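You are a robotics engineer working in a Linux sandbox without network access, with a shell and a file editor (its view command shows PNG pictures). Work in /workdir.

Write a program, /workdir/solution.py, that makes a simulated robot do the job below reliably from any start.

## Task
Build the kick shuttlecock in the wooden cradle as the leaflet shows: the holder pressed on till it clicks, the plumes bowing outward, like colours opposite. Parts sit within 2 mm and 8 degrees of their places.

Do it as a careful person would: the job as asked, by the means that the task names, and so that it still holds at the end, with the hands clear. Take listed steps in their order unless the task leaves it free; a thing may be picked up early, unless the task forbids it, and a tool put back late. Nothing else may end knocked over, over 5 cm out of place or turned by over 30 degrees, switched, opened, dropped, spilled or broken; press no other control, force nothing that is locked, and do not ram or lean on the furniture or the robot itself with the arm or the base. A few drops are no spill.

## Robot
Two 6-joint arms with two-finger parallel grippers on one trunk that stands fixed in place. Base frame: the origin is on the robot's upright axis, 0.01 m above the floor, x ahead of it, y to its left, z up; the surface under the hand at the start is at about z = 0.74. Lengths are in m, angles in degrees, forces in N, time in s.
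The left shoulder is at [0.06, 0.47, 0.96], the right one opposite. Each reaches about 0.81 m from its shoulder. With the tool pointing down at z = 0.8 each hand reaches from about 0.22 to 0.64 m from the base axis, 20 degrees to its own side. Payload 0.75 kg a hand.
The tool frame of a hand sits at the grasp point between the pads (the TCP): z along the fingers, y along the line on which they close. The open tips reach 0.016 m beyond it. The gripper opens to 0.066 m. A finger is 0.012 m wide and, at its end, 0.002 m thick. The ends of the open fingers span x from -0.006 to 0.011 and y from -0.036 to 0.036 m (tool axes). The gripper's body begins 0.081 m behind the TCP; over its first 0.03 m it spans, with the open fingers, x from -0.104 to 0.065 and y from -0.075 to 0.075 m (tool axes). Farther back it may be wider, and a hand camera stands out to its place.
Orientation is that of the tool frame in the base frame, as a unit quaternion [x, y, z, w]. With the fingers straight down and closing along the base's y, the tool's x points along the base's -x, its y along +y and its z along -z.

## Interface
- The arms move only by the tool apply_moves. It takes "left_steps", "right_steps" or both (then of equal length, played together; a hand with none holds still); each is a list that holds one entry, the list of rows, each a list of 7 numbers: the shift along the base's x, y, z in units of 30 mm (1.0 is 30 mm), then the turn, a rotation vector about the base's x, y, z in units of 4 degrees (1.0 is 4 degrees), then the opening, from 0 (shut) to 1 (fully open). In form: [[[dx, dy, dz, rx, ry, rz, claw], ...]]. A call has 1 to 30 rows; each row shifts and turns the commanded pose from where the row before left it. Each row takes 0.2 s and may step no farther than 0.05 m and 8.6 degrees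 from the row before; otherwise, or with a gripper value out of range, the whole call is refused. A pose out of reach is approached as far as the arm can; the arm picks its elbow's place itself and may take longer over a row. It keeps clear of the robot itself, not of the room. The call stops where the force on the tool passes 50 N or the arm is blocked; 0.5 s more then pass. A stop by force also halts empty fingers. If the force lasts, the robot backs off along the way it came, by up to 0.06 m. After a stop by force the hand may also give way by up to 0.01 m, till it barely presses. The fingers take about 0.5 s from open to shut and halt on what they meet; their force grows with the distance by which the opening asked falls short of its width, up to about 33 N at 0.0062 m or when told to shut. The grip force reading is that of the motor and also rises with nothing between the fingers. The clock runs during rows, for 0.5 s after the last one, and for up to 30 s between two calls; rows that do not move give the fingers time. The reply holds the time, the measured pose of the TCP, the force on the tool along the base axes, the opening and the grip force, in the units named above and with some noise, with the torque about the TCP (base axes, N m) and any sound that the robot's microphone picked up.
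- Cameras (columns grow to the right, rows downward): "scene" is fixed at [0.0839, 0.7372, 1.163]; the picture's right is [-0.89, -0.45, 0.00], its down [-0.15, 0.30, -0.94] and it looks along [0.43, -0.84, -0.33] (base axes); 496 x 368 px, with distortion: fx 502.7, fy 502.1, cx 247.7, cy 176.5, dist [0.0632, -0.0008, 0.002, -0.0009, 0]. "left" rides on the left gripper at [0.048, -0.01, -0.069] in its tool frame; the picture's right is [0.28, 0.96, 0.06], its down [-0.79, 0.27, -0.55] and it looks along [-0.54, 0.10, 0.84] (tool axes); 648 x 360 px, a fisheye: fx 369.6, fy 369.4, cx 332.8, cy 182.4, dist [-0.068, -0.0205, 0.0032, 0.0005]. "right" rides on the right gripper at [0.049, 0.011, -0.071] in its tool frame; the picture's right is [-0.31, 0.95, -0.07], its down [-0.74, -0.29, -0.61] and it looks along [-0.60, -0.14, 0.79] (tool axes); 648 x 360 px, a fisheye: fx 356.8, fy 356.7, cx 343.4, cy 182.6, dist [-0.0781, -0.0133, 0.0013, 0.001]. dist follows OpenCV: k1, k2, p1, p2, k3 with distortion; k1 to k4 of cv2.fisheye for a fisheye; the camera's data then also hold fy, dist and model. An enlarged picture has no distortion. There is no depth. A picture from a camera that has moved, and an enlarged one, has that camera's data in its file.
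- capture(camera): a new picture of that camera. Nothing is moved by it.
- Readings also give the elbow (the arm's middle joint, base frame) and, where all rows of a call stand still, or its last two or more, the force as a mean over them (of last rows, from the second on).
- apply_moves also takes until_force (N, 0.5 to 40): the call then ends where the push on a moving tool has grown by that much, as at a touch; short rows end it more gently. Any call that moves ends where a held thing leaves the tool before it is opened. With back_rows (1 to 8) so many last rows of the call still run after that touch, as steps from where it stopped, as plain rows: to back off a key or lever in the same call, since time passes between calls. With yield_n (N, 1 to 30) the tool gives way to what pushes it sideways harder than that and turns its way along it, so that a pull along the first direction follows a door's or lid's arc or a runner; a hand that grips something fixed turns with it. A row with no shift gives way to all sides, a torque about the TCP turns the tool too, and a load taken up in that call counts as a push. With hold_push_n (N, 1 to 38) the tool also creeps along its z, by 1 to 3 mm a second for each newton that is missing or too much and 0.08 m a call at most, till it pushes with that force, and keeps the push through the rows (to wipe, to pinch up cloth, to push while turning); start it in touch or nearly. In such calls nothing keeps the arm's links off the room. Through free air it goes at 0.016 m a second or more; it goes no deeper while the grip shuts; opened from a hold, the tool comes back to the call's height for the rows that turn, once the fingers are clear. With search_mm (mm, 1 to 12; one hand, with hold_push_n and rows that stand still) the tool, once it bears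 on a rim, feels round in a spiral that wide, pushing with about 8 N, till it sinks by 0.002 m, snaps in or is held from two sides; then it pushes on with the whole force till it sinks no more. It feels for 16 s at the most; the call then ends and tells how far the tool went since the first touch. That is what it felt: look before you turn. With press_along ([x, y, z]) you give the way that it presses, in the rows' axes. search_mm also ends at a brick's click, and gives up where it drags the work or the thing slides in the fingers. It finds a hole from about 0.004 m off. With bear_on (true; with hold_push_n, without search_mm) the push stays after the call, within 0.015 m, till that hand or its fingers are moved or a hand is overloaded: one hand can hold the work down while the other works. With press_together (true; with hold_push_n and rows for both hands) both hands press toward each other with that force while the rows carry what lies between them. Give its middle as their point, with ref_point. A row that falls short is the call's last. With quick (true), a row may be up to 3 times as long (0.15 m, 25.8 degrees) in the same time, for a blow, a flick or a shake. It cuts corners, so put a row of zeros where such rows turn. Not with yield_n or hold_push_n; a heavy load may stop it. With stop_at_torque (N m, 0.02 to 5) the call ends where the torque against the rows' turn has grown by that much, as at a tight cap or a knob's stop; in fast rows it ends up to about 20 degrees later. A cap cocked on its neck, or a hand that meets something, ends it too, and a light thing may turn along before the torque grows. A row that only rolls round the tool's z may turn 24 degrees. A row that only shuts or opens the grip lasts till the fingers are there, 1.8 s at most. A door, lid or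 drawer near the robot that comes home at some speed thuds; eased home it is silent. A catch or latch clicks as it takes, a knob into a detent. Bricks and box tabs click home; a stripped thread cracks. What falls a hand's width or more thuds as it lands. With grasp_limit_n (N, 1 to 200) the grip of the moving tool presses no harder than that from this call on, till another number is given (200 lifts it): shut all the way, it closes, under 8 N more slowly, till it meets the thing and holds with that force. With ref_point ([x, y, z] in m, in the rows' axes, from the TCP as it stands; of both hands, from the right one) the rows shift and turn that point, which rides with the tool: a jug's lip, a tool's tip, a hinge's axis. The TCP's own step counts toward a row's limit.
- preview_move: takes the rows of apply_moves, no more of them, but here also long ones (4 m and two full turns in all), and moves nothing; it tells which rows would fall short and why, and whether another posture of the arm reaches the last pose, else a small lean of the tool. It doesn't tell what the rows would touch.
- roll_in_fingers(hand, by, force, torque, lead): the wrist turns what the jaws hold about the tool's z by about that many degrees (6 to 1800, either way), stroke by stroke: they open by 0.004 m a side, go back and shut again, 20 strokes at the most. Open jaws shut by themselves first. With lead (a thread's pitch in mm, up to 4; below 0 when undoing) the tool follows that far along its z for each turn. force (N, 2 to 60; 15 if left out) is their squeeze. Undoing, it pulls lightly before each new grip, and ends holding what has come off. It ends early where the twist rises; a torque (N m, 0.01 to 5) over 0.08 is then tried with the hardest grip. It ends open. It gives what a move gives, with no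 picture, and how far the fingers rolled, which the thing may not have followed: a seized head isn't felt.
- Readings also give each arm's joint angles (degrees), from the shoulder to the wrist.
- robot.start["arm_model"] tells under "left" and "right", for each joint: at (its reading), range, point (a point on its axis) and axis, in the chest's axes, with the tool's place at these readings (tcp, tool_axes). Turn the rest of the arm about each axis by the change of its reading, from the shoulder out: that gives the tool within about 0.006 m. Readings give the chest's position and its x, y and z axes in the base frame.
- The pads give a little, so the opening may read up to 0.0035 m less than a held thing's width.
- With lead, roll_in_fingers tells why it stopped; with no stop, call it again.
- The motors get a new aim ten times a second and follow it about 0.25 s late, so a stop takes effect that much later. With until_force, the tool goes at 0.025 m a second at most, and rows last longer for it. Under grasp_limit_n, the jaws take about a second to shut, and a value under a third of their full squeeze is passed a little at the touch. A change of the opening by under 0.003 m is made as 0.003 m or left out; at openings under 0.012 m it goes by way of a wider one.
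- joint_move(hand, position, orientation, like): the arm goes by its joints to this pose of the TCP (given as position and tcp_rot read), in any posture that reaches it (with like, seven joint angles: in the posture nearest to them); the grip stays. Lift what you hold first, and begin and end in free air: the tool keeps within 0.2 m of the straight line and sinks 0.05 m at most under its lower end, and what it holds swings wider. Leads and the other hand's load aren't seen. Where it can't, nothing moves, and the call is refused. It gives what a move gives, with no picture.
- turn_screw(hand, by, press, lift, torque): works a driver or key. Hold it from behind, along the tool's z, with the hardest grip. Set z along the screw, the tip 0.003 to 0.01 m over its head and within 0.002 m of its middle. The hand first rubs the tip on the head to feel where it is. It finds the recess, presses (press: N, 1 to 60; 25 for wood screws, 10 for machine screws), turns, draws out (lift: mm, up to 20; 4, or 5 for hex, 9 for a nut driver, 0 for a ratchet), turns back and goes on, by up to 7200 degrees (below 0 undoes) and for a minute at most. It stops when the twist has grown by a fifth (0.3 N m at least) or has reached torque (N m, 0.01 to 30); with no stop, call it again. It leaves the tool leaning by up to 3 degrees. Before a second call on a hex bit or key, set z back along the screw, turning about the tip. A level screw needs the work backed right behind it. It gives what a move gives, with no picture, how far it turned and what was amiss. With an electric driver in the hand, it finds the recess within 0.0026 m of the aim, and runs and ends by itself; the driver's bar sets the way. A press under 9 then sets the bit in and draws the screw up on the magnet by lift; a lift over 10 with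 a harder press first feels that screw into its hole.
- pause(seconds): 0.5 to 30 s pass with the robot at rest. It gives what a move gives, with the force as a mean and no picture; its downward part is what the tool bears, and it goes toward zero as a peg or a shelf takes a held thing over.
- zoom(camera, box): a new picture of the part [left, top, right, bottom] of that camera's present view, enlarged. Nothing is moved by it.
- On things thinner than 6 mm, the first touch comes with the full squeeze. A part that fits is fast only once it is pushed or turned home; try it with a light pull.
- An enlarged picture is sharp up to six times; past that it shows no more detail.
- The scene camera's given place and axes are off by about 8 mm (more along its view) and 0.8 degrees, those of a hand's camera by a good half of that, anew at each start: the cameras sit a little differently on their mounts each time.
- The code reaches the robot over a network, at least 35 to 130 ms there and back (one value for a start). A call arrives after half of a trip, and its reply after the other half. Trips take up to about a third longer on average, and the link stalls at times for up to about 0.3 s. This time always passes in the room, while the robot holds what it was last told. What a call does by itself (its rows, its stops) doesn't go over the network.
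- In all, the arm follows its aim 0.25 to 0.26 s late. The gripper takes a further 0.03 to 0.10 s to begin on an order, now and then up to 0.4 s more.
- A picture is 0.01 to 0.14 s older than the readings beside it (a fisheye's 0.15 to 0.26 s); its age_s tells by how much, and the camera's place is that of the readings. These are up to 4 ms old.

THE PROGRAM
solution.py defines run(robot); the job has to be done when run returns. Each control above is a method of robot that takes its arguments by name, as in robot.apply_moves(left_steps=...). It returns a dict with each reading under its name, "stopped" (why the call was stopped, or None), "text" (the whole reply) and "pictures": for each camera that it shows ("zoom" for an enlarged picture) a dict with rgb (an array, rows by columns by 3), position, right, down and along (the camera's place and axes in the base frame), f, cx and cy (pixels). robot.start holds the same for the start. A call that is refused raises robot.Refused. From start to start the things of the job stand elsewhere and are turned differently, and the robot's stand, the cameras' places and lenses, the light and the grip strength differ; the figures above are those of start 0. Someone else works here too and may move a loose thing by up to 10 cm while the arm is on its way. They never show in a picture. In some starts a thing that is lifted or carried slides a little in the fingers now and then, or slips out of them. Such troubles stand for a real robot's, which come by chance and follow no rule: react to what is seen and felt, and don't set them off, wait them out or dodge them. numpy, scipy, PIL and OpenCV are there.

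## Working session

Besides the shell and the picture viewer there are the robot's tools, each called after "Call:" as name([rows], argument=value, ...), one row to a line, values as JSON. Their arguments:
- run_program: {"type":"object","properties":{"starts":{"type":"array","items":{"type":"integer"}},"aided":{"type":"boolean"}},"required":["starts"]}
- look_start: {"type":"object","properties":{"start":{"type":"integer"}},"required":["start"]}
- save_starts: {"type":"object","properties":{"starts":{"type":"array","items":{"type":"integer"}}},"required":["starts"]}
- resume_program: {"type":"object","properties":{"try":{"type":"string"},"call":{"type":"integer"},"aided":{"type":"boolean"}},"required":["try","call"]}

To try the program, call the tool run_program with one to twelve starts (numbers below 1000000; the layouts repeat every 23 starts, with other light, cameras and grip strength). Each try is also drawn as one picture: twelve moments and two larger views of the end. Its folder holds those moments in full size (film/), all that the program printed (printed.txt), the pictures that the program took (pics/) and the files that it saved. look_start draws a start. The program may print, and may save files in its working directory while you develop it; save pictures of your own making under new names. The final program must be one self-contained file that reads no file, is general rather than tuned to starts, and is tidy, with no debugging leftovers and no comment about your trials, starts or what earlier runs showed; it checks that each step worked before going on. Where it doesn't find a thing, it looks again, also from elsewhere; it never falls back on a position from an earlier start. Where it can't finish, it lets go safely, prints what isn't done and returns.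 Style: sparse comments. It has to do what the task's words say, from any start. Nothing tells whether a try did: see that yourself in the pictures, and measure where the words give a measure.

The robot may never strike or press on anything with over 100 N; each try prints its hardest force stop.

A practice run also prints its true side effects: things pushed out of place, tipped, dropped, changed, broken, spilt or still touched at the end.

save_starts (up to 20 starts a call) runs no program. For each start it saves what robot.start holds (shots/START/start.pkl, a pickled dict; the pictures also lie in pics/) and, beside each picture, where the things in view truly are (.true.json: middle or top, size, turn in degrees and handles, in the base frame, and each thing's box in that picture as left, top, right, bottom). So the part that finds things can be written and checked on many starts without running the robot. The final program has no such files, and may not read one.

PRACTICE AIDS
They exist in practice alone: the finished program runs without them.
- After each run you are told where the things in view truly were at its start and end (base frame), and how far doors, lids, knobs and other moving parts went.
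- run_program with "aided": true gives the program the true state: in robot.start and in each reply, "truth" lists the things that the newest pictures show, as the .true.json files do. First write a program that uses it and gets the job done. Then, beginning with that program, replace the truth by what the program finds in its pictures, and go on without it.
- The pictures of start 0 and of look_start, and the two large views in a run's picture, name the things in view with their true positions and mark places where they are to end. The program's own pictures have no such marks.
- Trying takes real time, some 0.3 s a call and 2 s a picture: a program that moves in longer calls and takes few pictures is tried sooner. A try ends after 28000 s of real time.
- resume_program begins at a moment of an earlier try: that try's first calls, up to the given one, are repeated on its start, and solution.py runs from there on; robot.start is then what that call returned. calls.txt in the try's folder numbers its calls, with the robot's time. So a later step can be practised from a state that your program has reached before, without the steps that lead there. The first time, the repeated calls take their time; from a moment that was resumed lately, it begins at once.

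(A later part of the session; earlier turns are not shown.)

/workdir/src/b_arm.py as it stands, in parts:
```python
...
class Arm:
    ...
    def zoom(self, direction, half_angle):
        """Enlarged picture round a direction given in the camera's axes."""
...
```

Call:
run_program(starts=[123,133,134,135,136,137,138,139,140,142])

```text
start 123: the program ran to its end; ended at 1547 s after 839 calls; force stops 0; side effects: none; picture: runs/072_start123/film.png
truly, at the start (base frame, m): rubber foot middle [0.406, 0.32, 0.759], turned 67.0 degrees; steel washer middle [0.428, 0.228, 0.765], turned -50.0 degrees; red disc middle [0.494, 0.254, 0.766], turned 96.0 degrees; yellow disc middle [0.36, 0.202, 0.766], turned 117.0 degrees; pink plume middle [0.484, -0.082, 0.739], turned 75.0 degrees; green plume middle [0.322, -0.048, 0.749], turned 177.0 degrees; pink plume middle [0.631, 0.135, 0.751], turned 129.0 degrees; green plume middle [0.59, 0.089, 0.751], turned -77.0 degrees; feather holder middle [0.319, 0.086, 0.759], turned -37.0 degrees; feather block middle [0.508, 0.007, 0.776], turned -91.0 degrees; peg board middle [0.432, 0.23, 0.758], turned -69.0 degrees; tension disc middle [0.61, 0.373, 0.765], turned 126.0 degrees; folded red t-shirt middle [0.593, -0.279, 0.777], turned -90.0 degrees; folded red t-shirt middle [0.596, -0.275, 0.756], turned -93.0 degrees; tension disc middle [0.645, 0.323, 0.765], turned 126.0 degrees; brass pillar middle [0.664, 0.412, 0.769], turned 126.0 degrees
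truly, at the end (base frame, m): rubber foot middle [0.5, 0.122, 0.771], turned 175.0 degrees; steel washer middle [0.501, 0.122, 0.769], turned 31.0 degrees; red disc middle [0.501, 0.122, 0.771], turned 66.0 degrees; yellow disc middle [0.501, 0.122, 0.774], turned 44.0 degrees; pink plume middle [0.503, 0.091, 0.849], turned -91.0 degrees; green plume middle [0.532, 0.125, 0.849], turned -1.0 degrees; pink plume middle [0.5, 0.153, 0.849], turned 89.0 degrees; green plume middle [0.469, 0.121, 0.849], turned 179.0 degrees; feather holder middle [0.5, 0.122, 0.789], turned -91.0 degrees; tension disc middle [0.61, 0.373, 0.765], turned 126.0 degrees; folded red t-shirt middle [0.593, -0.279, 0.777], turned -90.0 degrees; peg board middle [0.433, 0.23, 0.758], turned -69.0 degrees; brass pillar middle [0.664, 0.412, 0.769], turned 126.0 degrees
Trouble: the left arm was stopped: stopped in row 11 (left hand): the held thing left the tool; the commanded pose is now the measured one
The shuttlecock is built.

start 133: the program ran to its end; ended at 1302 s after 670 calls; force stops 0; side effects: none; picture: runs/072_start133/film.png
truly, at the start (base frame, m): rubber foot middle [0.35, 0.349, 0.755], turned -147.0 degrees; steel washer middle [0.43, 0.289, 0.76], turned 102.0 degrees; red disc middle [0.365, 0.282, 0.76], turned -61.0 degrees; yellow disc middle [0.497, 0.297, 0.76], turned 87.0 degrees; pink plume middle [0.51, 0.162, 0.747], turned 163.0 degrees; green plume middle [0.641, 0.125, 0.747], turned 143.0 degrees; pink plume middle [0.381, -0.043, 0.747], turned 77.0 degrees; green plume middle [0.393, 0.084, 0.747], turned 77.0 degrees; feather holder middle [0.259, 0.066, 0.754], turned 86.0 degrees; feather block middle [0.47,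 0.029, 0.753], turned -83.0 degrees; tension disc middle [0.472, 0.398, 0.764], turned 96.0 degrees; tension disc middle [0.466, 0.466, 0.764], turned 96.0 degrees; peg board middle [0.436, 0.29, 0.754], turned -84.0 degrees; brass pillar middle [0.541, 0.474, 0.766], turned 96.0 degrees; tension buffer middle [0.547, 0.405, 0.757], turned 96.0 degrees; parts board middle [0.549, 0.44, 0.756], turned -84.0 degrees
truly, at the end (base frame, m): rubber foot middle [0.445, 0.143, 0.766], turned 140.0 degrees; steel washer middle [0.445, 0.143, 0.764], turned 142.0 degrees; red disc middle [0.445, 0.143, 0.766], turned -98.0 degrees; yellow disc middle [0.444, 0.143, 0.769], turned 74.0 degrees; pink plume middle [0.437, 0.171, 0.838], turned 98.0 degrees; green plume middle [0.473, 0.15, 0.838], turned 8.0 degrees; pink plume middle [0.447, 0.114, 0.838], turned -81.0 degrees; green plume middle [0.416, 0.135, 0.838], turned -172.0 degrees; feather holder middle [0.445, 0.143, 0.782], turned 99.0 degrees; tension disc middle [0.466, 0.466, 0.764], turned 96.0 degrees; tension disc middle [0.472, 0.398, 0.764], turned 96.0 degrees; brass pillar middle [0.541, 0.474, 0.766], turned 96.0 degrees; tension buffer middle [0.547, 0.405, 0.757], turned 96.0 degrees; parts board middle [0.549, 0.44, 0.756], turned -84.0 degrees; thread guide middle [0.628, 0.413, 0.783], turned 96.0 degrees; peg board middle [0.435, 0.291, 0.754], turned -84.0 degrees
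The shuttlecock is built.

start 134: the program ran to its end; ended at 1470 s after 732 calls; force stops 0; side effects: none; picture: runs/072_start134/film.png
truly, at the start (base frame, m): rubber foot middle [0.547, -0.073, 0.769], turned -28.0 degrees; steel washer middle [0.464, 0.004, 0.775], turned 86.0 degrees; red disc middle [0.535, -0.001, 0.776], turned -108.0 degrees; yellow disc middle [0.395, 0.008, 0.776], turned -101.0 degrees; pink plume middle [0.301, -0.028, 0.76], turned -16.0 degrees; green plume middle [0.414, -0.181, 0.761], turned 72.0 degrees; pink plume middle [0.636, -0.15, 0.761], turned -76.0 degrees; green plume middle [0.449, -0.054, 0.77], turned -138.0 degrees; feather holder middle [0.395, -0.059, 0.769], turned -167.0 degrees; peg board middle [0.471, 0.003, 0.768], turned -93.0 degrees; tension disc middle [0.529, 0.086, 0.775], turned 98.0 degrees; tension disc middle [0.521, 0.145, 0.775], turned 98.0 degrees; brass pillar middle [0.586, 0.155, 0.78], turned 98.0 degrees; tension buffer middle [0.594, 0.095, 0.77], turned 98.0 degrees; feather block middle [0.513, -0.245, 0.767], turned -92.0 degrees; parts board middle [0.594, 0.126, 0.768], turned -82.0 degrees
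truly, at the end (base frame, m): rubber foot middle [0.457, -0.122, 0.781], turned 19.0 degrees; steel washer middle [0.457, -0.123, 0.779], turned 116.0 degrees; red disc middle [0.458, -0.122, 0.781], turned -63.0 degrees; yellow disc middle [0.458, -0.122, 0.784], turned -116.0 degrees; pink plume middle [0.463, -0.092, 0.857], turned 87.0 degrees; green plume middle [0.427, -0.12, 0.857], turned 177.0 degrees; pink plume middle [0.457, -0.152, 0.857], turned -93.0 degrees; green plume middle [0.487, -0.124, 0.857], turned -3.0 degrees; feather holder middle [0.457, -0.122, 0.798], turned 177.0 degrees; folded red t-shirt middle [0.535, -0.528, 0.787], turned -92.0 degrees; folded red t-shirt middle [0.538, -0.524, 0.767], turned -95.0 degrees; feather block middle [0.513, -0.245, 0.767], turned -92.0 degrees
Trouble: the pink plume has turned in the fingers
Trouble: the pink plume has turned in the fingers
Trouble: the pink plume has turned in the fingers
The shuttlecock is built.

start 135: the program ran to its end; ended at 1880 s after 955 calls; force stops 0; side effects: none; picture: runs/072_start135/film.png
truly, at the start (base frame, m): rubber foot middle [0.398, -0.155, 0.772], turned -47.0 degrees; steel washer middle [0.432, -0.074, 0.778], turned 73.0 degrees; red disc middle [0.364, -0.066, 0.778], turned -104.0 degrees; yellow disc middle [0.5, -0.083, 0.778], turned -91.0 degrees; pink plume middle [0.462, -0.341, 0.764], turned 68.0 degrees; green plume middle [0.56, -0.193, 0.775], turned 58.0 degrees; pink plume middle [0.508, -0.145, 0.769], turned -55.0 degrees; green plume middle [0.649, -0.281, 0.764], turned -49.0 degrees; feather holder middle [0.519, -0.012, 0.772], turned 176.0 degrees; peg board middle [0.437, -0.075, 0.771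], turned -97.0 degrees; feather block middle [0.49, -0.293, 0.77], turned -101.0 degrees; tension disc middle [0.667, 0.055, 0.779], turned 128.0 degrees; folded red t-shirt middle [0.527, -0.59, 0.791], turned -100.0 degrees; folded red t-shirt middle [0.531, -0.586, 0.77], turned -102.0 degrees; tension disc middle [0.704, 0.008, 0.779], turned 128.0 degrees; brass pillar middle [0.719, 0.095, 0.783], turned 128.0 degrees
truly, at the end (base frame, m): rubber foot middle [0.502, -0.178, 0.784], turned -63.0 degrees; steel washer middle [0.502, -0.178, 0.782], turned 103.0 degrees; red disc middle [0.502, -0.178, 0.784], turned -107.0 degrees; yellow disc middle [0.503, -0.177, 0.787], turned -95.0 degrees; pink plume middle [0.505, -0.148, 0.858], turned 78.0 degrees; green plume middle [0.531, -0.188, 0.858], turned -12.0 degrees; pink plume middle [0.494, -0.207, 0.858], turned -102.0 degrees; green plume middle [0.473, -0.171, 0.858], turned 168.0 degrees; feather holder middle [0.502, -0.178, 0.801], turned 78.0 degrees; folded red t-shirt middle [0.527, -0.59, 0.791], turned -100.0 degrees; folded red t-shirt middle [0.531, -0.586, 0.77], turned -102.0 degrees; feather block middle [0.49, -0.293, 0.77], turned -101.0 degrees
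Trouble: the green plume is not where it was expected
Trouble: the green plume is not where it was expected
Trouble: the green plume is not where it was expected
The shuttlecock is built.

start 136: the program ran to its end; ended at 1319 s after 671 calls; force stops 0; side effects: none; picture: runs/072_start136/film.png
truly, at the start (base frame, m): rubber foot middle [0.428, 0.012, 0.771], turned 42.0 degrees; steel washer middle [0.473, -0.09, 0.777], turned 84.0 degrees; red disc middle [0.402, -0.098, 0.777], turned -71.0 degrees; yellow disc middle [0.543, -0.081, 0.777], turned -92.0 degrees; pink plume middle [0.572, -0.29, 0.763], turned -69.0 degrees; green plume middle [0.641, -0.309, 0.763], turned 66.0 degrees; pink plume middle [0.411, -0.182, 0.763], turned -62.0 degrees; green plume middle [0.665, -0.186, 0.763], turned 37.0 degrees; feather holder middle [0.251, -0.309, 0.771], turned -41.0 degrees; feather block middle [0.412, -0.345, 0.769], turned 82.0 degrees; folded red t-shirt middle [0.501, -0.625, 0.789], turned -99.0 degrees; folded red t-shirt middle [0.505, -0.621, 0.768], turned -101.0 degrees; peg board middle [0.479, -0.088, 0.77], turned -83.0 degrees; tension disc middle [0.56, 0.033, 0.779], turned 66.0 degrees; tension disc middle [0.588, 0.094, 0.779], turned 66.0 degrees; tension buffer middle [0.628, 0.002, 0.773], turned 66.0 degrees
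truly, at the end (base frame, m): rubber foot middle [0.471, -0.213, 0.783], turned -32.0 degrees; steel washer middle [0.471, -0.213, 0.781], turned 72.0 degrees; red disc middle [0.47, -0.212, 0.783], turned -161.0 degrees; yellow disc middle [0.471, -0.212, 0.786], turned -61.0 degrees; pink plume middle [0.462, -0.242, 0.86], turned -99.0 degrees; green plume middle [0.502, -0.214, 0.859], turned -10.0 degrees; pink plume middle [0.477, -0.183, 0.86], turned 81.0 degrees; green plume middle [0.44, -0.211, 0.86], turned 170.0 degrees; feather holder middle [0.471, -0.213, 0.8], turned -10.0 degrees; feather block middle [0.412, -0.345, 0.769], turned 82.0 degrees; folded red t-shirt middle [0.501, -0.625, 0.789], turned -99.0 degrees; folded red t-shirt middle [0.505, -0.621, 0.768], turned -101.0 degrees
Trouble: the red disc is not in its place
The shuttlecock is built.

start 137: the program ran to its end; ended at 1509 s after 767 calls; force stops 0; side effects: none; picture: runs/072_start137/film.png
truly, at the start (base frame, m): 
truly, at the end (base frame, m): 
Trouble: the right arm was stopped: stopped in row 30 (right hand): the held thing left the tool; the commanded pose is now the measured one
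Trouble: something keeps the right hand from the pink plume
The shuttlecock is built.

start 138: the program ran to its end; ended at 1366 s after 742 calls; force stops 0; side effects: none; picture: runs/072_start138/film.png
truly, at the start (base frame, m): rubber foot middle [0.358, -0.084, 0.753], turned -109.0 degrees; steel washer middle [0.487, 0.064, 0.758], turned -73.0 degrees; red disc middle [0.418, 0.065, 0.759], turned 81.0 degrees; yellow disc middle [0.556, 0.064, 0.759], turned -72.0 degrees; pink plume middle [0.585, -0.06, 0.745], turned 12.0 degrees; green plume middle [0.414, 0.191, 0.745], turned 34.0 degrees; pink plume middle [0.643, -0.075, 0.745], turned -9.0 degrees; green plume middle [0.67, -0.191, 0.745], turned 129.0 degrees; feather holder middle [0.274, -0.198, 0.753], turned 111.0 degrees; feather block middle [0.504, -0.173, 0.751], turned -110.0 degrees; peg board middle [0.493, 0.065, 0.752], turned -90.0 degrees; tension disc middle [0.533, 0.152, 0.76], turned 95.0 degrees; tension disc middle [0.527, 0.215, 0.76], turned 95.0 degrees; folded red t-shirt middle [0.579, -0.462, 0.771], turned -87.0 degrees; tension buffer middle [0.602, 0.159, 0.754], turned 95.0 degrees; folded red t-shirt middle [0.582, -0.458, 0.75], turned -90.0 degrees
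truly, at the end (base frame, m): rubber foot middle [0.468, -0.066, 0.764], turned -137.0 degrees; steel washer middle [0.468, -0.066, 0.762], turned -43.0 degrees; red disc middle [0.468, -0.066, 0.764], turned 96.0 degrees; yellow disc middle [0.468, -0.066, 0.767], turned -71.0 degrees; pink plume middle [0.465, -0.036, 0.839], turned 91.0 degrees; green plume middle [0.498, -0.068, 0.839], turned 2.0 degrees; pink plume middle [0.471, -0.096, 0.839], turned -89.0 degrees; green plume middle [0.438, -0.063, 0.839], turned -178.0 degrees; feather holder middle [0.468, -0.066, 0.781], turned -89.0 degrees; folded red t-shirt middle [0.579, -0.462, 0.771], turned -87.0 degrees; folded red t-shirt middle [0.582, -0.458, 0.75], turned -90.0 degrees; spool seat middle [0.542, 0.631, 0.745], turned 99.0 degrees
The shuttlecock is built.

start 139: the program ran to its end; ended at 1341 s after 722 calls; force stops 0; side effects: none; picture: runs/072_start139/film.png
truly, at the start (base frame, m): rubber foot middle [0.278, -0.188, 0.763], turned -87.0 degrees; steel washer middle [0.432, -0.006, 0.768], turned -91.0 degrees; red disc middle [0.363, 0.007, 0.769], turned -102.0 degrees; yellow disc middle [0.502, -0.018, 0.769], turned 68.0 degrees; pink plume middle [0.46, 0.074, 0.754], turned 66.0 degrees; green plume middle [0.496, -0.152, 0.763], turned 50.0 degrees; pink plume middle [0.34, -0.101, 0.754], turned -174.0 degrees; green plume middle [0.577, -0.128, 0.754], turned 99.0 degrees; feather holder middle [0.272, -0.021, 0.763], turned 48.0 degrees; feather block middle [0.43, -0.223, 0.761], turned -111.0 degrees; peg board middle [0.438, -0.007, 0.762], turned -100.0 degrees; tension disc middle [0.516, 0.15, 0.77], turned 55.0 degrees; tension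 disc middle [0.554, 0.203, 0.77], turned 55.0 degrees; tension buffer middle [0.574, 0.108, 0.764], turned 55.0 degrees; parts board middle [0.597, 0.132, 0.763], turned -125.0 degrees; brass pillar middle [0.612, 0.161, 0.773], turned 55.0 degrees
truly, at the end (base frame, m): rubber foot middle [0.442, -0.096, 0.774], turned -70.0 degrees; steel washer middle [0.442, -0.096, 0.772], turned -103.0 degrees; red disc middle [0.442, -0.095, 0.775], turned -116.0 degrees; yellow disc middle [0.442, -0.095, 0.777], turned 23.0 degrees; pink plume middle [0.435, -0.126, 0.851], turned -99.0 degrees; green plume middle [0.472, -0.104, 0.851], turned -9.0 degrees; pink plume middle [0.446, -0.065, 0.851], turned 81.0 degrees; green plume middle [0.412, -0.087, 0.851], turned 171.0 degrees; feather holder middle [0.442, -0.096, 0.791], turned -9.0 degrees; folded red t-shirt middle [0.465, -0.507, 0.781], turned -100.0 degrees; folded red t-shirt middle [0.469, -0.504, 0.76], turned -102.0 degrees; feather block middle [0.43, -0.223, 0.761], turned -111.0 degrees; spool seat middle [0.607, 0.596, 0.755], turned 105.0 degrees
The shuttlecock is built.

start 140: the program ran to its end; ended at 1174 s after 617 calls; force stops 0; side effects: none; picture: runs/072_start140/film.png
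truly, at the start (base frame, m): rubber foot middle [0.503, 0.018, 0.762], turned -94.0 degrees; steel washer middle [0.465, 0.093, 0.768], turned 125.0 degrees; red disc middle [0.398, 0.092, 0.768], turned 106.0 degrees; yellow disc middle [0.533, 0.094, 0.768], turned 99.0 degrees; pink plume middle [0.586, -0.189, 0.755], turned 61.0 degrees; green plume middle [0.265, -0.129, 0.755], turned 133.0 degrees; pink plume middle [0.34, 0.03, 0.755], turned -150.0 degrees; green plume middle [0.49, -0.072, 0.755], turned 81.0 degrees; feather holder middle [0.3, 0.106, 0.762], turned 52.0 degrees; feather block middle [0.398, -0.156, 0.76], turned -98.0 degrees; folded red t-shirt middle [0.489, -0.424, 0.781], turned -96.0 degrees; folded red t-shirt middle [0.492, -0.421, 0.76], turned -99.0 degrees; peg board middle [0.471, 0.093, 0.761], turned -89.0 degrees; tension disc middle [0.567, 0.215, 0.769], turned 95.0 degrees; tension disc middle [0.562, 0.276, 0.769], turned 95.0 degrees
truly, at the end (base frame, m): rubber foot middle [0.438, -0.015, 0.774], turned -108.0 degrees; steel washer middle [0.438, -0.015, 0.772], turned 82.0 degrees; red disc middle [0.438, -0.015, 0.774], turned 150.0 degrees; yellow disc middle [0.438, -0.015, 0.776], turned 84.0 degrees; pink plume middle [0.438, -0.044, 0.846], turned -96.0 degrees; green plume middle [0.467, -0.022, 0.846], turned -6.0 degrees; pink plume middle [0.441, 0.014, 0.846], turned 84.0 degrees; green plume middle [0.409, -0.013, 0.846], turned 174.0 degrees; feather holder middle [0.438, -0.015, 0.79], turned -6.0 degrees; folded red t-shirt middle [0.489, -0.424, 0.781], turned -96.0 degrees; folded red t-shirt middle [0.492, -0.421, 0.76], turned -99.0 degrees; tension disc middle [0.562, 0.276, 0.769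], turned 95.0 degrees
The shuttlecock is built.

start 142: the program ran to its end; ended at 1331 s after 690 calls; force stops 0; side effects: none; picture: runs/072_start142/film.png
truly, at the start (base frame, m): rubber foot middle [0.452, 0.09, 0.767], turned 102.0 degrees; steel washer middle [0.515, -0.004, 0.773], turned 50.0 degrees; red disc middle [0.586, -0.026, 0.774], turned -86.0 degrees; yellow disc middle [0.444, 0.015, 0.774], turned 61.0 degrees; pink plume middle [0.324, -0.008, 0.758], turned -44.0 degrees; green plume middle [0.345, 0.175, 0.758], turned -16.0 degrees; pink plume middle [0.496, -0.02, 0.763], turned 16.0 degrees; green plume middle [0.587, -0.042, 0.763], turned 32.0 degrees; feather holder middle [0.374, 0.054, 0.767], turned 7.0 degrees; tension disc middle [0.486, 0.195, 0.773], turned 41.0 degrees; feather block middle [0.409, -0.21, 0.784], turned -117.0 degrees; tension disc middle [0.533, 0.236, 0.773], turned 41.0 degrees; tension buffer middle [0.53, 0.143, 0.767], turned 41.0 degrees; brass pillar middle [0.578, 0.184, 0.777], turned 41.0 degrees; parts board middle [0.557, 0.16, 0.766], turned -139.0 degrees; thread guide middle [0.578, 0.088, 0.791], turned 41.0 degrees
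truly, at the end (base frame, m): rubber foot middle [0.408, -0.061, 0.779], turned 42.0 degrees; red disc middle [0.408, -0.061, 0.78], turned -26.0 degrees; yellow disc middle [0.408, -0.061, 0.782], turned 2.0 degrees; pink plume middle [0.411, -0.029, 0.859], turned 77.0 degrees; green plume middle [0.438, -0.072, 0.859], turned -13.0 degrees; pink plume middle [0.404, -0.093, 0.859], turned -103.0 degrees; green plume middle [0.377, -0.051, 0.859], turned 167.0 degrees; feather holder middle [0.408, -0.061, 0.797], turned 77.0 degrees; folded red t-shirt middle [0.411, -0.474, 0.784], turned -103.0 degrees; folded red t-shirt middle [0.415, -0.471, 0.764], turned -105.0 degrees; feather block middle [0.409, -0.21, 0.784], turned -117.0 degrees; tension disc middle [0.533, 0.236, 0.773], turned 41.0 degrees
Trouble: the green plume is not where it was expected
The shuttlecock is built.
```

View /workdir/runs/072_start137/film.png

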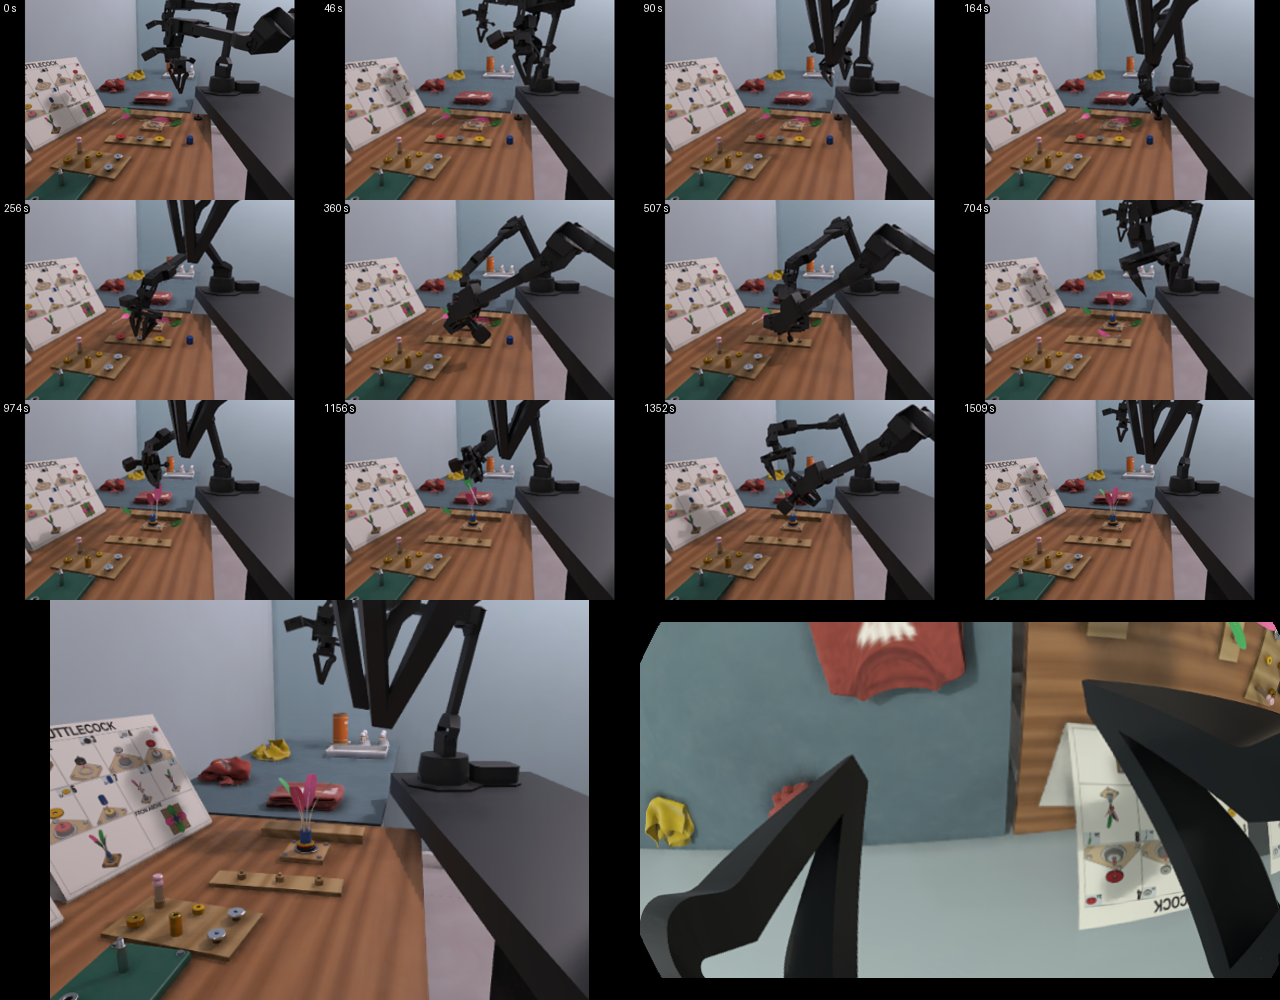

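```bash
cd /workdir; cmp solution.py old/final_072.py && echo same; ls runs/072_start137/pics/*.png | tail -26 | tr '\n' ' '
```

```text
same
runs/072_start137/pics/767_zoom.png runs/072_start137/pics/769_zoom.png runs/072_start137/pics/771_zoom.png runs/072_start137/pics/773_zoom.png runs/072_start137/pics/775_zoom.png runs/072_start137/pics/777_zoom.png runs/072_start137/pics/779_zoom.png runs/072_start137/pics/781_zoom.png runs/072_start137/pics/783_zoom.png runs/072_start137/pics/785_zoom.png runs/072_start137/pics/787_zoom.png runs/072_start137/pics/791_zoom.png runs/072_start137/pics/793_zoom.png runs/072_start137/pics/796_zoom.png runs/072_start137/pics/798_zoom.png runs/072_start137/pics/800_zoom.png runs/072_start137/pics/802_zoom.png runs/072_start137/pics/804_zoom.png runs/072_start137/pics/806_zoom.png runs/072_start137/pics/808_zoom.png runs/072_start137/pics/810_zoom.png runs/072_start137/pics/812_zoom.png runs/072_start137/pics/814_zoom.png runs/072_start137/pics/816_zoom.png runs/072_start137/pics/819_zoom.png runs/072_start137/pics/821_zoom.png 
```

```bash
cd /workdir && python3 - <<'E'
from PIL import Image
import glob
fs=sorted(glob.glob('runs/072_start137/pics/*zoom.png'))[-26:]
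im=Image.new('RGB',(1296,864))
for i,k in enumerate((3,5,10,16,18,23)): im.paste(Image.open(fs[k]).resize((432,432)),(i%3*432,i//3*432))
im.save('/tmp/m.png')
E
```

```text
(no output)
```

View /tmp/m.png

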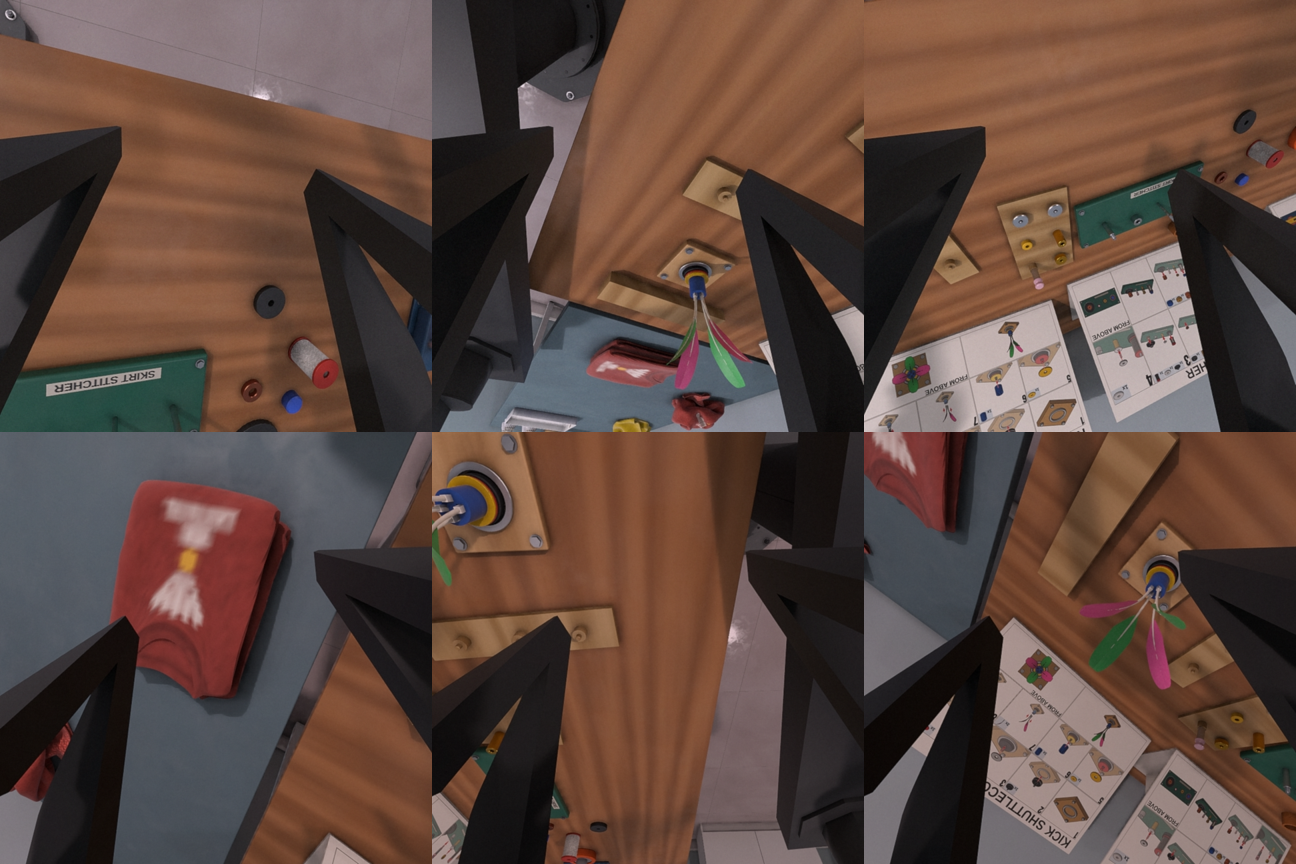

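Call:
run_program(starts=[143,144,145,146,147,150,151,156,169,302])

```text
start 143: the program ran to its end; ended at 1598 s after 771 calls; force stops 0; side effects: none; picture: runs/073_start143/film.png
truly, at the start (base frame, m): rubber foot middle [0.573, 0.013, 0.762], turned -77.0 degrees; steel washer middle [0.447, 0.185, 0.768], turned -91.0 degrees; red disc middle [0.521, 0.169, 0.768], turned 78.0 degrees; yellow disc middle [0.374, 0.2, 0.768], turned 101.0 degrees; pink plume middle [0.311, 0.007, 0.753], turned -60.0 degrees; green plume middle [0.672, 0.116, 0.753], turned -153.0 degrees; pink plume middle [0.405, 0.019, 0.76], turned -120.0 degrees; green plume middle [0.536, -0.147, 0.753], turned -91.0 degrees; feather holder middle [0.287, -0.105, 0.761], turned -130.0 degrees; tension disc middle [0.525, 0.304, 0.767], turned 66.0 degrees; peg board middle [0.453, 0.183, 0.76], turned -102.0 degrees; tension disc middle [0.551, 0.361, 0.767], turned 66.0 degrees; tension buffer middle [0.588, 0.276, 0.762], turned 66.0 degrees; brass pillar middle [0.613, 0.333, 0.772], turned 66.0 degrees; parts board middle [0.605, 0.303, 0.76], turned -114.0 degrees; thread guide middle [0.655, 0.246, 0.785], turned 66.0 degrees
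truly, at the end (base frame, m): rubber foot middle [0.472, 0.052, 0.774], turned -48.0 degrees; steel washer middle [0.473, 0.052, 0.772], turned -46.0 degrees; red disc middle [0.473, 0.052, 0.774], turned 63.0 degrees; yellow disc middle [0.472, 0.052, 0.777], turned 24.0 degrees; pink plume middle [0.478, 0.084, 0.856], turned 84.0 degrees; green plume middle [0.505, 0.053, 0.856], turned -6.0 degrees; pink plume middle [0.469, 0.02, 0.856], turned -96.0 degrees; green plume middle [0.44, 0.058, 0.855], turned 174.0 degrees; feather holder middle [0.472, 0.052, 0.792], turned -96.0 degrees; folded red t-shirt middle [0.541, -0.353, 0.779], turned -93.0 degrees; tension disc middle [0.551, 0.361, 0.767], turned 66.0 degrees; folded red t-shirt middle [0.545, -0.35, 0.758], turned -96.0 degrees; tension disc middle [0.525, 0.304, 0.767], turned 66.0 degrees; brass pillar middle [0.613, 0.333, 0.772], turned 66.0 degrees; tension buffer middle [0.588, 0.276, 0.762], turned 66.0 degrees
Trouble: the yellow disc is not in its place
Trouble: the green plume is not where it was expected
The shuttlecock is built.

start 144: the program ran to its end; ended at 1948 s after 1098 calls; force stops 0; side effects: none; picture: runs/073_start144/film.png
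truly, at the start (base frame, m): rubber foot middle [0.318, 0.059, 0.754], turned 139.0 degrees; steel washer middle [0.458, 0.16, 0.76], turned 122.0 degrees; red disc middle [0.531, 0.183, 0.761], turned -56.0 degrees; yellow disc middle [0.386, 0.137, 0.761], turned 124.0 degrees; pink plume middle [0.605, 0.046, 0.745], turned -23.0 degrees; green plume middle [0.69, 0.092, 0.745], turned -175.0 degrees; pink plume middle [0.494, -0.16, 0.745], turned -118.0 degrees; green plume middle [0.459, -0.031, 0.745], turned 120.0 degrees; feather holder middle [0.318, -0.038, 0.754], turned 9.0 degrees; peg board middle [0.464, 0.162, 0.753], turned -73.0 degrees; tension disc middle [0.504, 0.272, 0.761], turned 112.0 degrees; tension disc middle [0.479, 0.335, 0.761], turned 112.0 degrees; feather block middle [0.527, -0.087, 0.752], turned -79.0 degrees; tension buffer middle [0.572, 0.3, 0.755], turned 112.0 degrees; brass pillar middle [0.547, 0.362, 0.763], turned 112.0 degrees; parts board middle [0.565, 0.333, 0.753], turned -68.0 degrees
truly, at the end (base frame, m): rubber foot middle [0.5, 0.036, 0.767], turned -146.0 degrees; steel washer middle [0.5, 0.036, 0.764], turned -177.0 degrees; red disc middle [0.5, 0.036, 0.767], turned -27.0 degrees; yellow disc middle [0.5, 0.037, 0.77], turned -162.0 degrees; pink plume middle [0.503, 0.003, 0.849], turned -79.0 degrees; green plume middle [0.532, 0.046, 0.849], turned 11.0 degrees; pink plume middle [0.494, 0.069, 0.849], turned 101.0 degrees; green plume middle [0.467, 0.034, 0.849], turned -169.0 degrees; feather holder middle [0.5, 0.036, 0.785], turned 11.0 degrees; tension disc middle [0.479, 0.335, 0.761], turned 112.0 degrees; brass pillar middle [0.547, 0.362, 0.763], turned 112.0 degrees; tension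 disc middle [0.504, 0.272, 0.761], turned 112.0 degrees; brass thumb nut middle [0.622, 0.389, 0.757], turned 112.0 degrees; parts board middle [0.565, 0.333, 0.753], turned -68.0 degrees; thread guide middle [0.646, 0.329, 0.78], turned 112.0 degrees; tension buffer middle [0.572, 0.3, 0.755], turned 112.0 degrees
Trouble: the feather holder does not go in
Trouble: the right arm was stopped: stopped in row 1 (left hand): the held thing left the tool; the commanded pose is now the measured one
Trouble: the pink plume is not where it was expected
Trouble: the pink plume is not where it was expected
Trouble: the green plume is not where it was expected
The shuttlecock is built.

start 145: the program ran to its end; ended at 1496 s after 713 calls; force stops 0; side effects: none; picture: runs/073_start145/film.png
truly, at the start (base frame, m): rubber foot middle [0.348, 0.098, 0.757], turned -158.0 degrees; steel washer middle [0.513, 0.04, 0.763], turned -115.0 degrees; red disc middle [0.583, 0.037, 0.763], turned -59.0 degrees; yellow disc middle [0.442, 0.041, 0.763], turned 89.0 degrees; pink plume middle [0.593, -0.084, 0.749], turned 144.0 degrees; green plume middle [0.417, -0.16, 0.749], turned 53.0 degrees; pink plume middle [0.382, -0.03, 0.749], turned -103.0 degrees; green plume middle [0.6, -0.135, 0.746], turned 31.0 degrees; feather holder middle [0.282, -0.084, 0.757], turned -143.0 degrees; tension disc middle [0.526, 0.155, 0.763], turned 100.0 degrees; peg board middle [0.518, 0.039, 0.756], turned -91.0 degrees; tension disc middle [0.515, 0.214, 0.763], turned 100.0 degrees; tension buffer middle [0.591, 0.166, 0.758], turned 100.0 degrees; brass pillar middle [0.58, 0.226, 0.768], turned 100.0 degrees; parts board middle [0.59, 0.197, 0.756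], turned -80.0 degrees; feather block middle [0.497, -0.231, 0.755], turned -101.0 degrees
truly, at the end (base frame, m): rubber foot middle [0.475, -0.085, 0.769], turned -78.0 degrees; steel washer middle [0.475, -0.085, 0.767], turned -104.0 degrees; red disc middle [0.475, -0.085, 0.769], turned -108.0 degrees; yellow disc middle [0.475, -0.085, 0.772], turned 12.0 degrees; pink plume middle [0.477, -0.116, 0.845], turned -93.0 degrees; green plume middle [0.505, -0.086, 0.845], turned -3.0 degrees; pink plume middle [0.477, -0.055, 0.845], turned 87.0 degrees; green plume middle [0.445, -0.08, 0.845], turned 177.0 degrees; feather holder middle [0.475, -0.085, 0.786], turned -93.0 degrees; folded red t-shirt middle [0.553, -0.49, 0.775], turned -92.0 degrees; folded red t-shirt middle [0.556, -0.486, 0.754], turned -95.0 degrees; feather block middle [0.497, -0.231, 0.755], turned -101.0 degrees
Trouble: the rubber foot is not where it was expected
The shuttlecock is built.

start 146: the program ran to its end; ended at 1605 s after 839 calls; force stops 0; side effects: none; picture: runs/073_start146/film.png
truly, at the start (base frame, m): rubber foot middle [0.406, 0.32, 0.759], turned 67.0 degrees; steel washer middle [0.428, 0.228, 0.765], turned -50.0 degrees; red disc middle [0.494, 0.254, 0.766], turned 96.0 degrees; yellow disc middle [0.36, 0.202, 0.766], turned 117.0 degrees; pink plume middle [0.482, -0.078, 0.741], turned 84.0 degrees; green plume middle [0.322, -0.048, 0.748], turned 176.0 degrees; pink plume middle [0.632, 0.135, 0.751], turned 129.0 degrees; green plume middle [0.59, 0.089, 0.751], turned -77.0 degrees; feather holder middle [0.319, 0.085, 0.759], turned -37.0 degrees; feather block middle [0.508, 0.007, 0.776], turned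 -91.0 degrees; peg board middle [0.432, 0.23, 0.758], turned -69.0 degrees; tension disc middle [0.61, 0.373, 0.765], turned 126.0 degrees; tension disc middle [0.646, 0.323, 0.765], turned 126.0 degrees; folded red t-shirt middle [0.593, -0.279, 0.777], turned -90.0 degrees; folded red t-shirt middle [0.596, -0.275, 0.756], turned -93.0 degrees; brass pillar middle [0.664, 0.412, 0.769], turned 126.0 degrees
truly, at the end (base frame, m): rubber foot middle [0.5, 0.122, 0.771], turned -52.0 degrees; steel washer middle [0.5, 0.122, 0.769], turned 61.0 degrees; red disc middle [0.5, 0.123, 0.771], turned 82.0 degrees; yellow disc middle [0.5, 0.123, 0.774], turned -109.0 degrees; pink plume middle [0.498, 0.091, 0.849], turned -91.0 degrees; green plume middle [0.532, 0.126, 0.849], turned -1.0 degrees; pink plume middle [0.504, 0.154, 0.849], turned 89.0 degrees; green plume middle [0.469, 0.119, 0.849], turned 179.0 degrees; feather holder middle [0.5, 0.122, 0.789], turned -91.0 degrees; tension disc middle [0.61, 0.373, 0.765], turned 126.0 degrees; folded red t-shirt middle [0.593, -0.279, 0.777], turned -90.0 degrees; peg board middle [0.432, 0.231, 0.758], turned -69.0 degrees; brass pillar middle [0.664, 0.412, 0.769], turned 126.0 degrees
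Trouble: the rubber foot is not where it was expected
Trouble: the yellow disc is not in its place
The shuttlecock is built.

start 147: the program ran to its end; ended at 1472 s after 777 calls; force stops 0; side effects: none; picture: runs/073_start147/film.png
truly, at the start (base frame, m): 
truly, at the end (base frame, m): rubber foot middle [0.481, 0.021, 0.782], turned -54.0 degrees; steel washer middle [0.481, 0.021, 0.78], turned -33.0 degrees; red disc middle [0.481, 0.021, 0.782], turned -153.0 degrees; yellow disc middle [0.481, 0.021, 0.785], turned -65.0 degrees; pink plume middle [0.479, -0.01, 0.859], turned -93.0 degrees; green plume middle [0.512, 0.022, 0.859], turned -3.0 degrees; pink plume middle [0.482, 0.052, 0.859], turned 87.0 degrees; green plume middle [0.45, 0.026, 0.859], turned 177.0 degrees; feather holder middle [0.481, 0.021, 0.799], turned -3.0 degrees; folded red t-shirt middle [0.564, -0.384, 0.788], turned -91.0 degrees; folded red t-shirt middle [0.567, -0.38, 0.767], turned -94.0 degrees; tension disc middle [0.543, 0.263, 0.776], turned 115.0 degrees; brass pillar middle [0.603, 0.292, 0.779], turned 115.0 degrees
The shuttlecock is built.

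start 150: the program ran to its end; ended at 1369 s after 706 calls; force stops 0; side effects: none; picture: runs/073_start150/film.png
truly, at the start (base frame, m): rubber foot middle [0.315, -0.045, 0.766], turned -138.0 degrees; steel washer middle [0.512, -0.002, 0.772], turned -100.0 degrees; red disc middle [0.438, 0.017, 0.773], turned 71.0 degrees; yellow disc middle [0.585, -0.022, 0.773], turned 88.0 degrees; pink plume middle [0.654, -0.255, 0.759], turned -174.0 degrees; green plume middle [0.312, -0.215, 0.757], turned -167.0 degrees; pink plume middle [0.432, -0.071, 0.764], turned -36.0 degrees; green plume middle [0.597, -0.307, 0.757], turned -111.0 degrees; feather holder middle [0.28, 0.054, 0.766], turned -108.0 degrees; feather block middle [0.513, -0.233, 0.764], turned -98.0 degrees; folded red t-shirt middle [0.508, -0.536, 0.783], turned -97.0 degrees; folded red t-shirt middle [0.511, -0.532, 0.762], turned -100.0 degrees; peg board middle [0.517, -0.004, 0.765], turned -105.0 degrees; tension disc middle [0.607, 0.099, 0.772], turned 70.0 degrees
truly, at the end (base frame, m): rubber foot middle [0.463, -0.126, 0.779], turned -164.0 degrees; steel washer middle [0.463, -0.125, 0.777], turned -54.0 degrees; red disc middle [0.464, -0.126, 0.779], turned 90.0 degrees; yellow disc middle [0.463, -0.126, 0.782], turned 138.0 degrees; pink plume middle [0.459, -0.158, 0.861], turned -92.0 degrees; green plume middle [0.496, -0.123, 0.861], turned -3.0 degrees; pink plume middle [0.465, -0.093, 0.861], turned 88.0 degrees; green plume middle [0.43, -0.123, 0.861], turned 178.0 degrees; feather holder middle [0.463, -0.126, 0.797], turned -92.0 degrees; folded red t-shirt middle [0.508, -0.536, 0.783], turned -97.0 degrees; folded red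 t-shirt middle [0.511, -0.532, 0.762], turned -100.0 degrees; spool seat middle [0.624, 0.549, 0.757], turned 69.0 degrees; feather block middle [0.512, -0.233, 0.764], turned -98.0 degrees
The shuttlecock is built.

start 151: the program ran to its end; ended at 1362 s after 662 calls; force stops 0; side effects: none; picture: runs/073_start151/film.png
truly, at the start (base frame, m): rubber foot middle [0.648, 0.093, 0.761], turned 148.0 degrees; steel washer middle [0.493, 0.182, 0.767], turned -63.0 degrees; red disc middle [0.424, 0.171, 0.767], turned -73.0 degrees; yellow disc middle [0.562, 0.193, 0.767], turned -95.0 degrees; pink plume middle [0.321, -0.095, 0.751], turned 160.0 degrees; green plume middle [0.492, -0.116, 0.751], turned 55.0 degrees; pink plume middle [0.394, 0.048, 0.763], turned -82.0 degrees; green plume middle [0.55, 0.038, 0.761], turned 39.0 degrees; feather holder middle [0.289, 0.122, 0.761], turned 97.0 degrees; peg board middle [0.499, 0.183, 0.76], turned -81.0 degrees; feather block middle [0.488, -0.076, 0.759], turned -89.0 degrees; tension disc middle [0.531, 0.291, 0.769], turned 99.0 degrees; tension disc middle [0.521, 0.356, 0.769], turned 99.0 degrees; tension buffer middle [0.602, 0.302, 0.762], turned 99.0 degrees; brass pillar middle [0.592, 0.367, 0.772], turned 99.0 degrees; parts board middle [0.602, 0.335, 0.761], turned -81.0 degrees
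truly, at the end (base frame, m): rubber foot middle [0.476, 0.039, 0.772], turned 177.0 degrees; steel washer middle [0.476, 0.039, 0.77], turned -63.0 degrees; red disc middle [0.476, 0.039, 0.773], turned -27.0 degrees; yellow disc middle [0.476, 0.039, 0.775], turned -124.0 degrees; pink plume middle [0.481, 0.069, 0.848], turned 91.0 degrees; green plume middle [0.448, 0.038, 0.849], turned -179.0 degrees; pink plume middle [0.481, 0.009, 0.848], turned -89.0 degrees; green plume middle [0.508, 0.043, 0.847], turned 1.0 degrees; feather holder middle [0.476, 0.039, 0.79], turned -179.0 degrees; tension disc middle [0.521, 0.356, 0.769], turned 99.0 degrees; folded red t-shirt middle [0.584, -0.359, 0.779], turned -88.0 degrees; brass pillar middle [0.592, 0.367, 0.772], turned 99.0 degrees; tension disc middle [0.531, 0.291, 0.769], turned 99.0 degrees; folded red t-shirt middle [0.587, -0.355, 0.758], turned -90.0 degrees; parts board middle [0.602, 0.335, 0.761], turned -81.0 degrees; tension buffer middle [0.602, 0.302, 0.762], turned 99.0 degrees
The shuttlecock is built.

start 156: the program ran to its end; ended at 1285 s after 666 calls; force stops 0; side effects: none; picture: runs/073_start156/film.png
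truly, at the start (base frame, m): rubber foot middle [0.35, 0.349, 0.755], turned -147.0 degrees; steel washer middle [0.43, 0.289, 0.76], turned 102.0 degrees; red disc middle [0.365, 0.282, 0.76], turned -61.0 degrees; yellow disc middle [0.497, 0.297, 0.76], turned 87.0 degrees; pink plume middle [0.508, 0.162, 0.745], turned 158.0 degrees; green plume middle [0.639, 0.126, 0.745], turned 137.0 degrees; pink plume middle [0.381, -0.042, 0.747], turned 76.0 degrees; green plume middle [0.393, 0.086, 0.745], turned 72.0 degrees; feather holder middle [0.259, 0.066, 0.754], turned 86.0 degrees; feather block middle [0.47, 0.03, 0.753], turned -83.0 degrees; peg board middle [0.436, 0.29, 0.754], turned -84.0 degrees; tension disc middle [0.472, 0.398, 0.764], turned 96.0 degrees; tension disc middle [0.466, 0.466, 0.764], turned 96.0 degrees; tension buffer middle [0.547, 0.405, 0.757], turned 96.0 degrees; brass pillar middle [0.54, 0.474, 0.766], turned 96.0 degrees; parts board middle [0.549, 0.44, 0.756], turned -84.0 degrees
truly, at the end (base frame, m): rubber foot middle [0.444, 0.142, 0.766], turned -102.0 degrees; steel washer middle [0.444, 0.142, 0.764], turned 71.0 degrees; red disc middle [0.444, 0.142, 0.766], turned -61.0 degrees; yellow disc middle [0.444, 0.142, 0.769], turned 75.0 degrees; pink plume middle [0.447, 0.114, 0.838], turned -82.0 degrees; green plume middle [0.416, 0.135, 0.838], turned -172.0 degrees; pink plume middle [0.443, 0.171, 0.838], turned 98.0 degrees; green plume middle [0.472, 0.15, 0.838], turned 8.0 degrees; feather holder middle [0.444, 0.142, 0.782], turned 98.0 degrees; tension disc middle [0.466, 0.466, 0.764], turned 96.0 degrees; tension disc middle [0.472, 0.398, 0.764], turned 96.0 degrees; brass pillar middle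 [0.54, 0.474, 0.766], turned 96.0 degrees; tension buffer middle [0.547, 0.405, 0.757], turned 96.0 degrees; parts board middle [0.549, 0.44, 0.756], turned -84.0 degrees; thread guide middle [0.628, 0.413, 0.783], turned 96.0 degrees; peg board middle [0.437, 0.289, 0.754], turned -84.0 degrees
The shuttlecock is built.

start 169: the simulator could not run this start; take another

start 302: the program ran to its end; ended at 1654 s after 771 calls; force stops 0; side effects: none; picture: runs/073_start302/film.png
truly, at the start (base frame, m): rubber foot middle [0.605, 0.055, 0.771], turned 151.0 degrees; steel washer middle [0.525, 0.198, 0.777], turned 40.0 degrees; red disc middle [0.584, 0.154, 0.778], turned -127.0 degrees; yellow disc middle [0.467, 0.243, 0.778], turned 36.0 degrees; pink plume middle [0.409, -0.06, 0.763], turned 67.0 degrees; green plume middle [0.658, -0.04, 0.761], turned -16.0 degrees; pink plume middle [0.307, 0.044, 0.763], turned 81.0 degrees; green plume middle [0.531, 0.03, 0.771], turned 43.0 degrees; feather holder middle [0.314, -0.025, 0.771], turned -96.0 degrees; feather block middle [0.477, -0.024, 0.769], turned -103.0 degrees; folded red t-shirt middle [0.502, -0.322, 0.789], turned -102.0 degrees; folded red t-shirt middle [0.505, -0.319, 0.768], turned -105.0 degrees; peg board middle [0.531, 0.195, 0.77], turned -127.0 degrees; tension disc middle [0.597, 0.294, 0.777], turned 60.0 degrees; tension disc middle [0.627, 0.347, 0.777], turned 60.0 degrees; tension buffer middle [0.655, 0.26, 0.772], turned 60.0 degrees
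truly, at the end (base frame, m): rubber foot middle [0.494, 0.091, 0.783], turned -132.0 degrees; steel washer middle [0.494, 0.091, 0.781], turned 23.0 degrees; red disc middle [0.494, 0.091, 0.784], turned -92.0 degrees; yellow disc middle [0.494, 0.091, 0.787], turned 53.0 degrees; pink plume middle [0.487, 0.06, 0.863], turned -104.0 degrees; green plume middle [0.464, 0.102, 0.863], turned 167.0 degrees; pink plume middle [0.502, 0.122, 0.863], turned 76.0 degrees; green plume middle [0.524, 0.08, 0.863], turned -13.0 degrees; feather holder middle [0.494, 0.091, 0.801], turned -104.0 degrees; folded red t-shirt middle [0.502, -0.322, 0.789], turned -102.0 degrees; folded red t-shirt middle [0.505, -0.319, 0.768], turned -105.0 degrees; tension disc middle [0.627, 0.347, 0.777], turned 60.0 degrees; tension disc middle [0.597, 0.294, 0.777], turned 60.0 degrees
The shuttlecock is built.
```

```bash
cd /workdir; ls runs/073_start169 2>&1; cat runs/073_start169/printed.txt 2>/dev/null; ls runs/073_start169/pics 2>/dev/null | wc -l; cmp solution.py old/final_072.py && echo "solution is the tested final build"; grep -nE "open\(|pickle|/workdir|truth|imwrite" solution.py; grep -c "print(" solution.py; grep -nE "^\s*#" solution.py | cut -c1-150
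```

```text
ls: cannot access 'runs/073_start169': No such file or directory
0
solution is the tested final build
3
24:# ---------------------------------------------------------------- geometry
175:# ---------------------------------------------------------------- arms and their cameras
180:# Bend of each joint for each metre that the upper arm and forearm reach out, and for a level hand.
437:# ---------------------------------------------------------------- self-calibration
553:# ---------------------------------------------------------------- shapes (sizes in mm)
670:# ---------------------------------------------------------------- fitting shapes to pictures
672:# So many neighbouring points of an outline share their error.
674:# Ranges of hue, saturation and value, with the leaflet's paper as white.
864:# ---------------------------------------------------------------- finding the parts
1133:# ---------------------------------------------------------------- the room
1255:# ---------------------------------------------------------------- planning
1348:        # A hand that the table holds up shuts above what lies there.
1455:# ---------------------------------------------------------------- the bench
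1645:# ---------------------------------------------------------------- handling the parts
1668:        # Fingers that open against another plume can catch on it and carry the shuttlecock off.
1885:# ---------------------------------------------------------------- the job
```

Call:
look_start(start=169)

```text
start 169: the simulator could not run this start; take another
```

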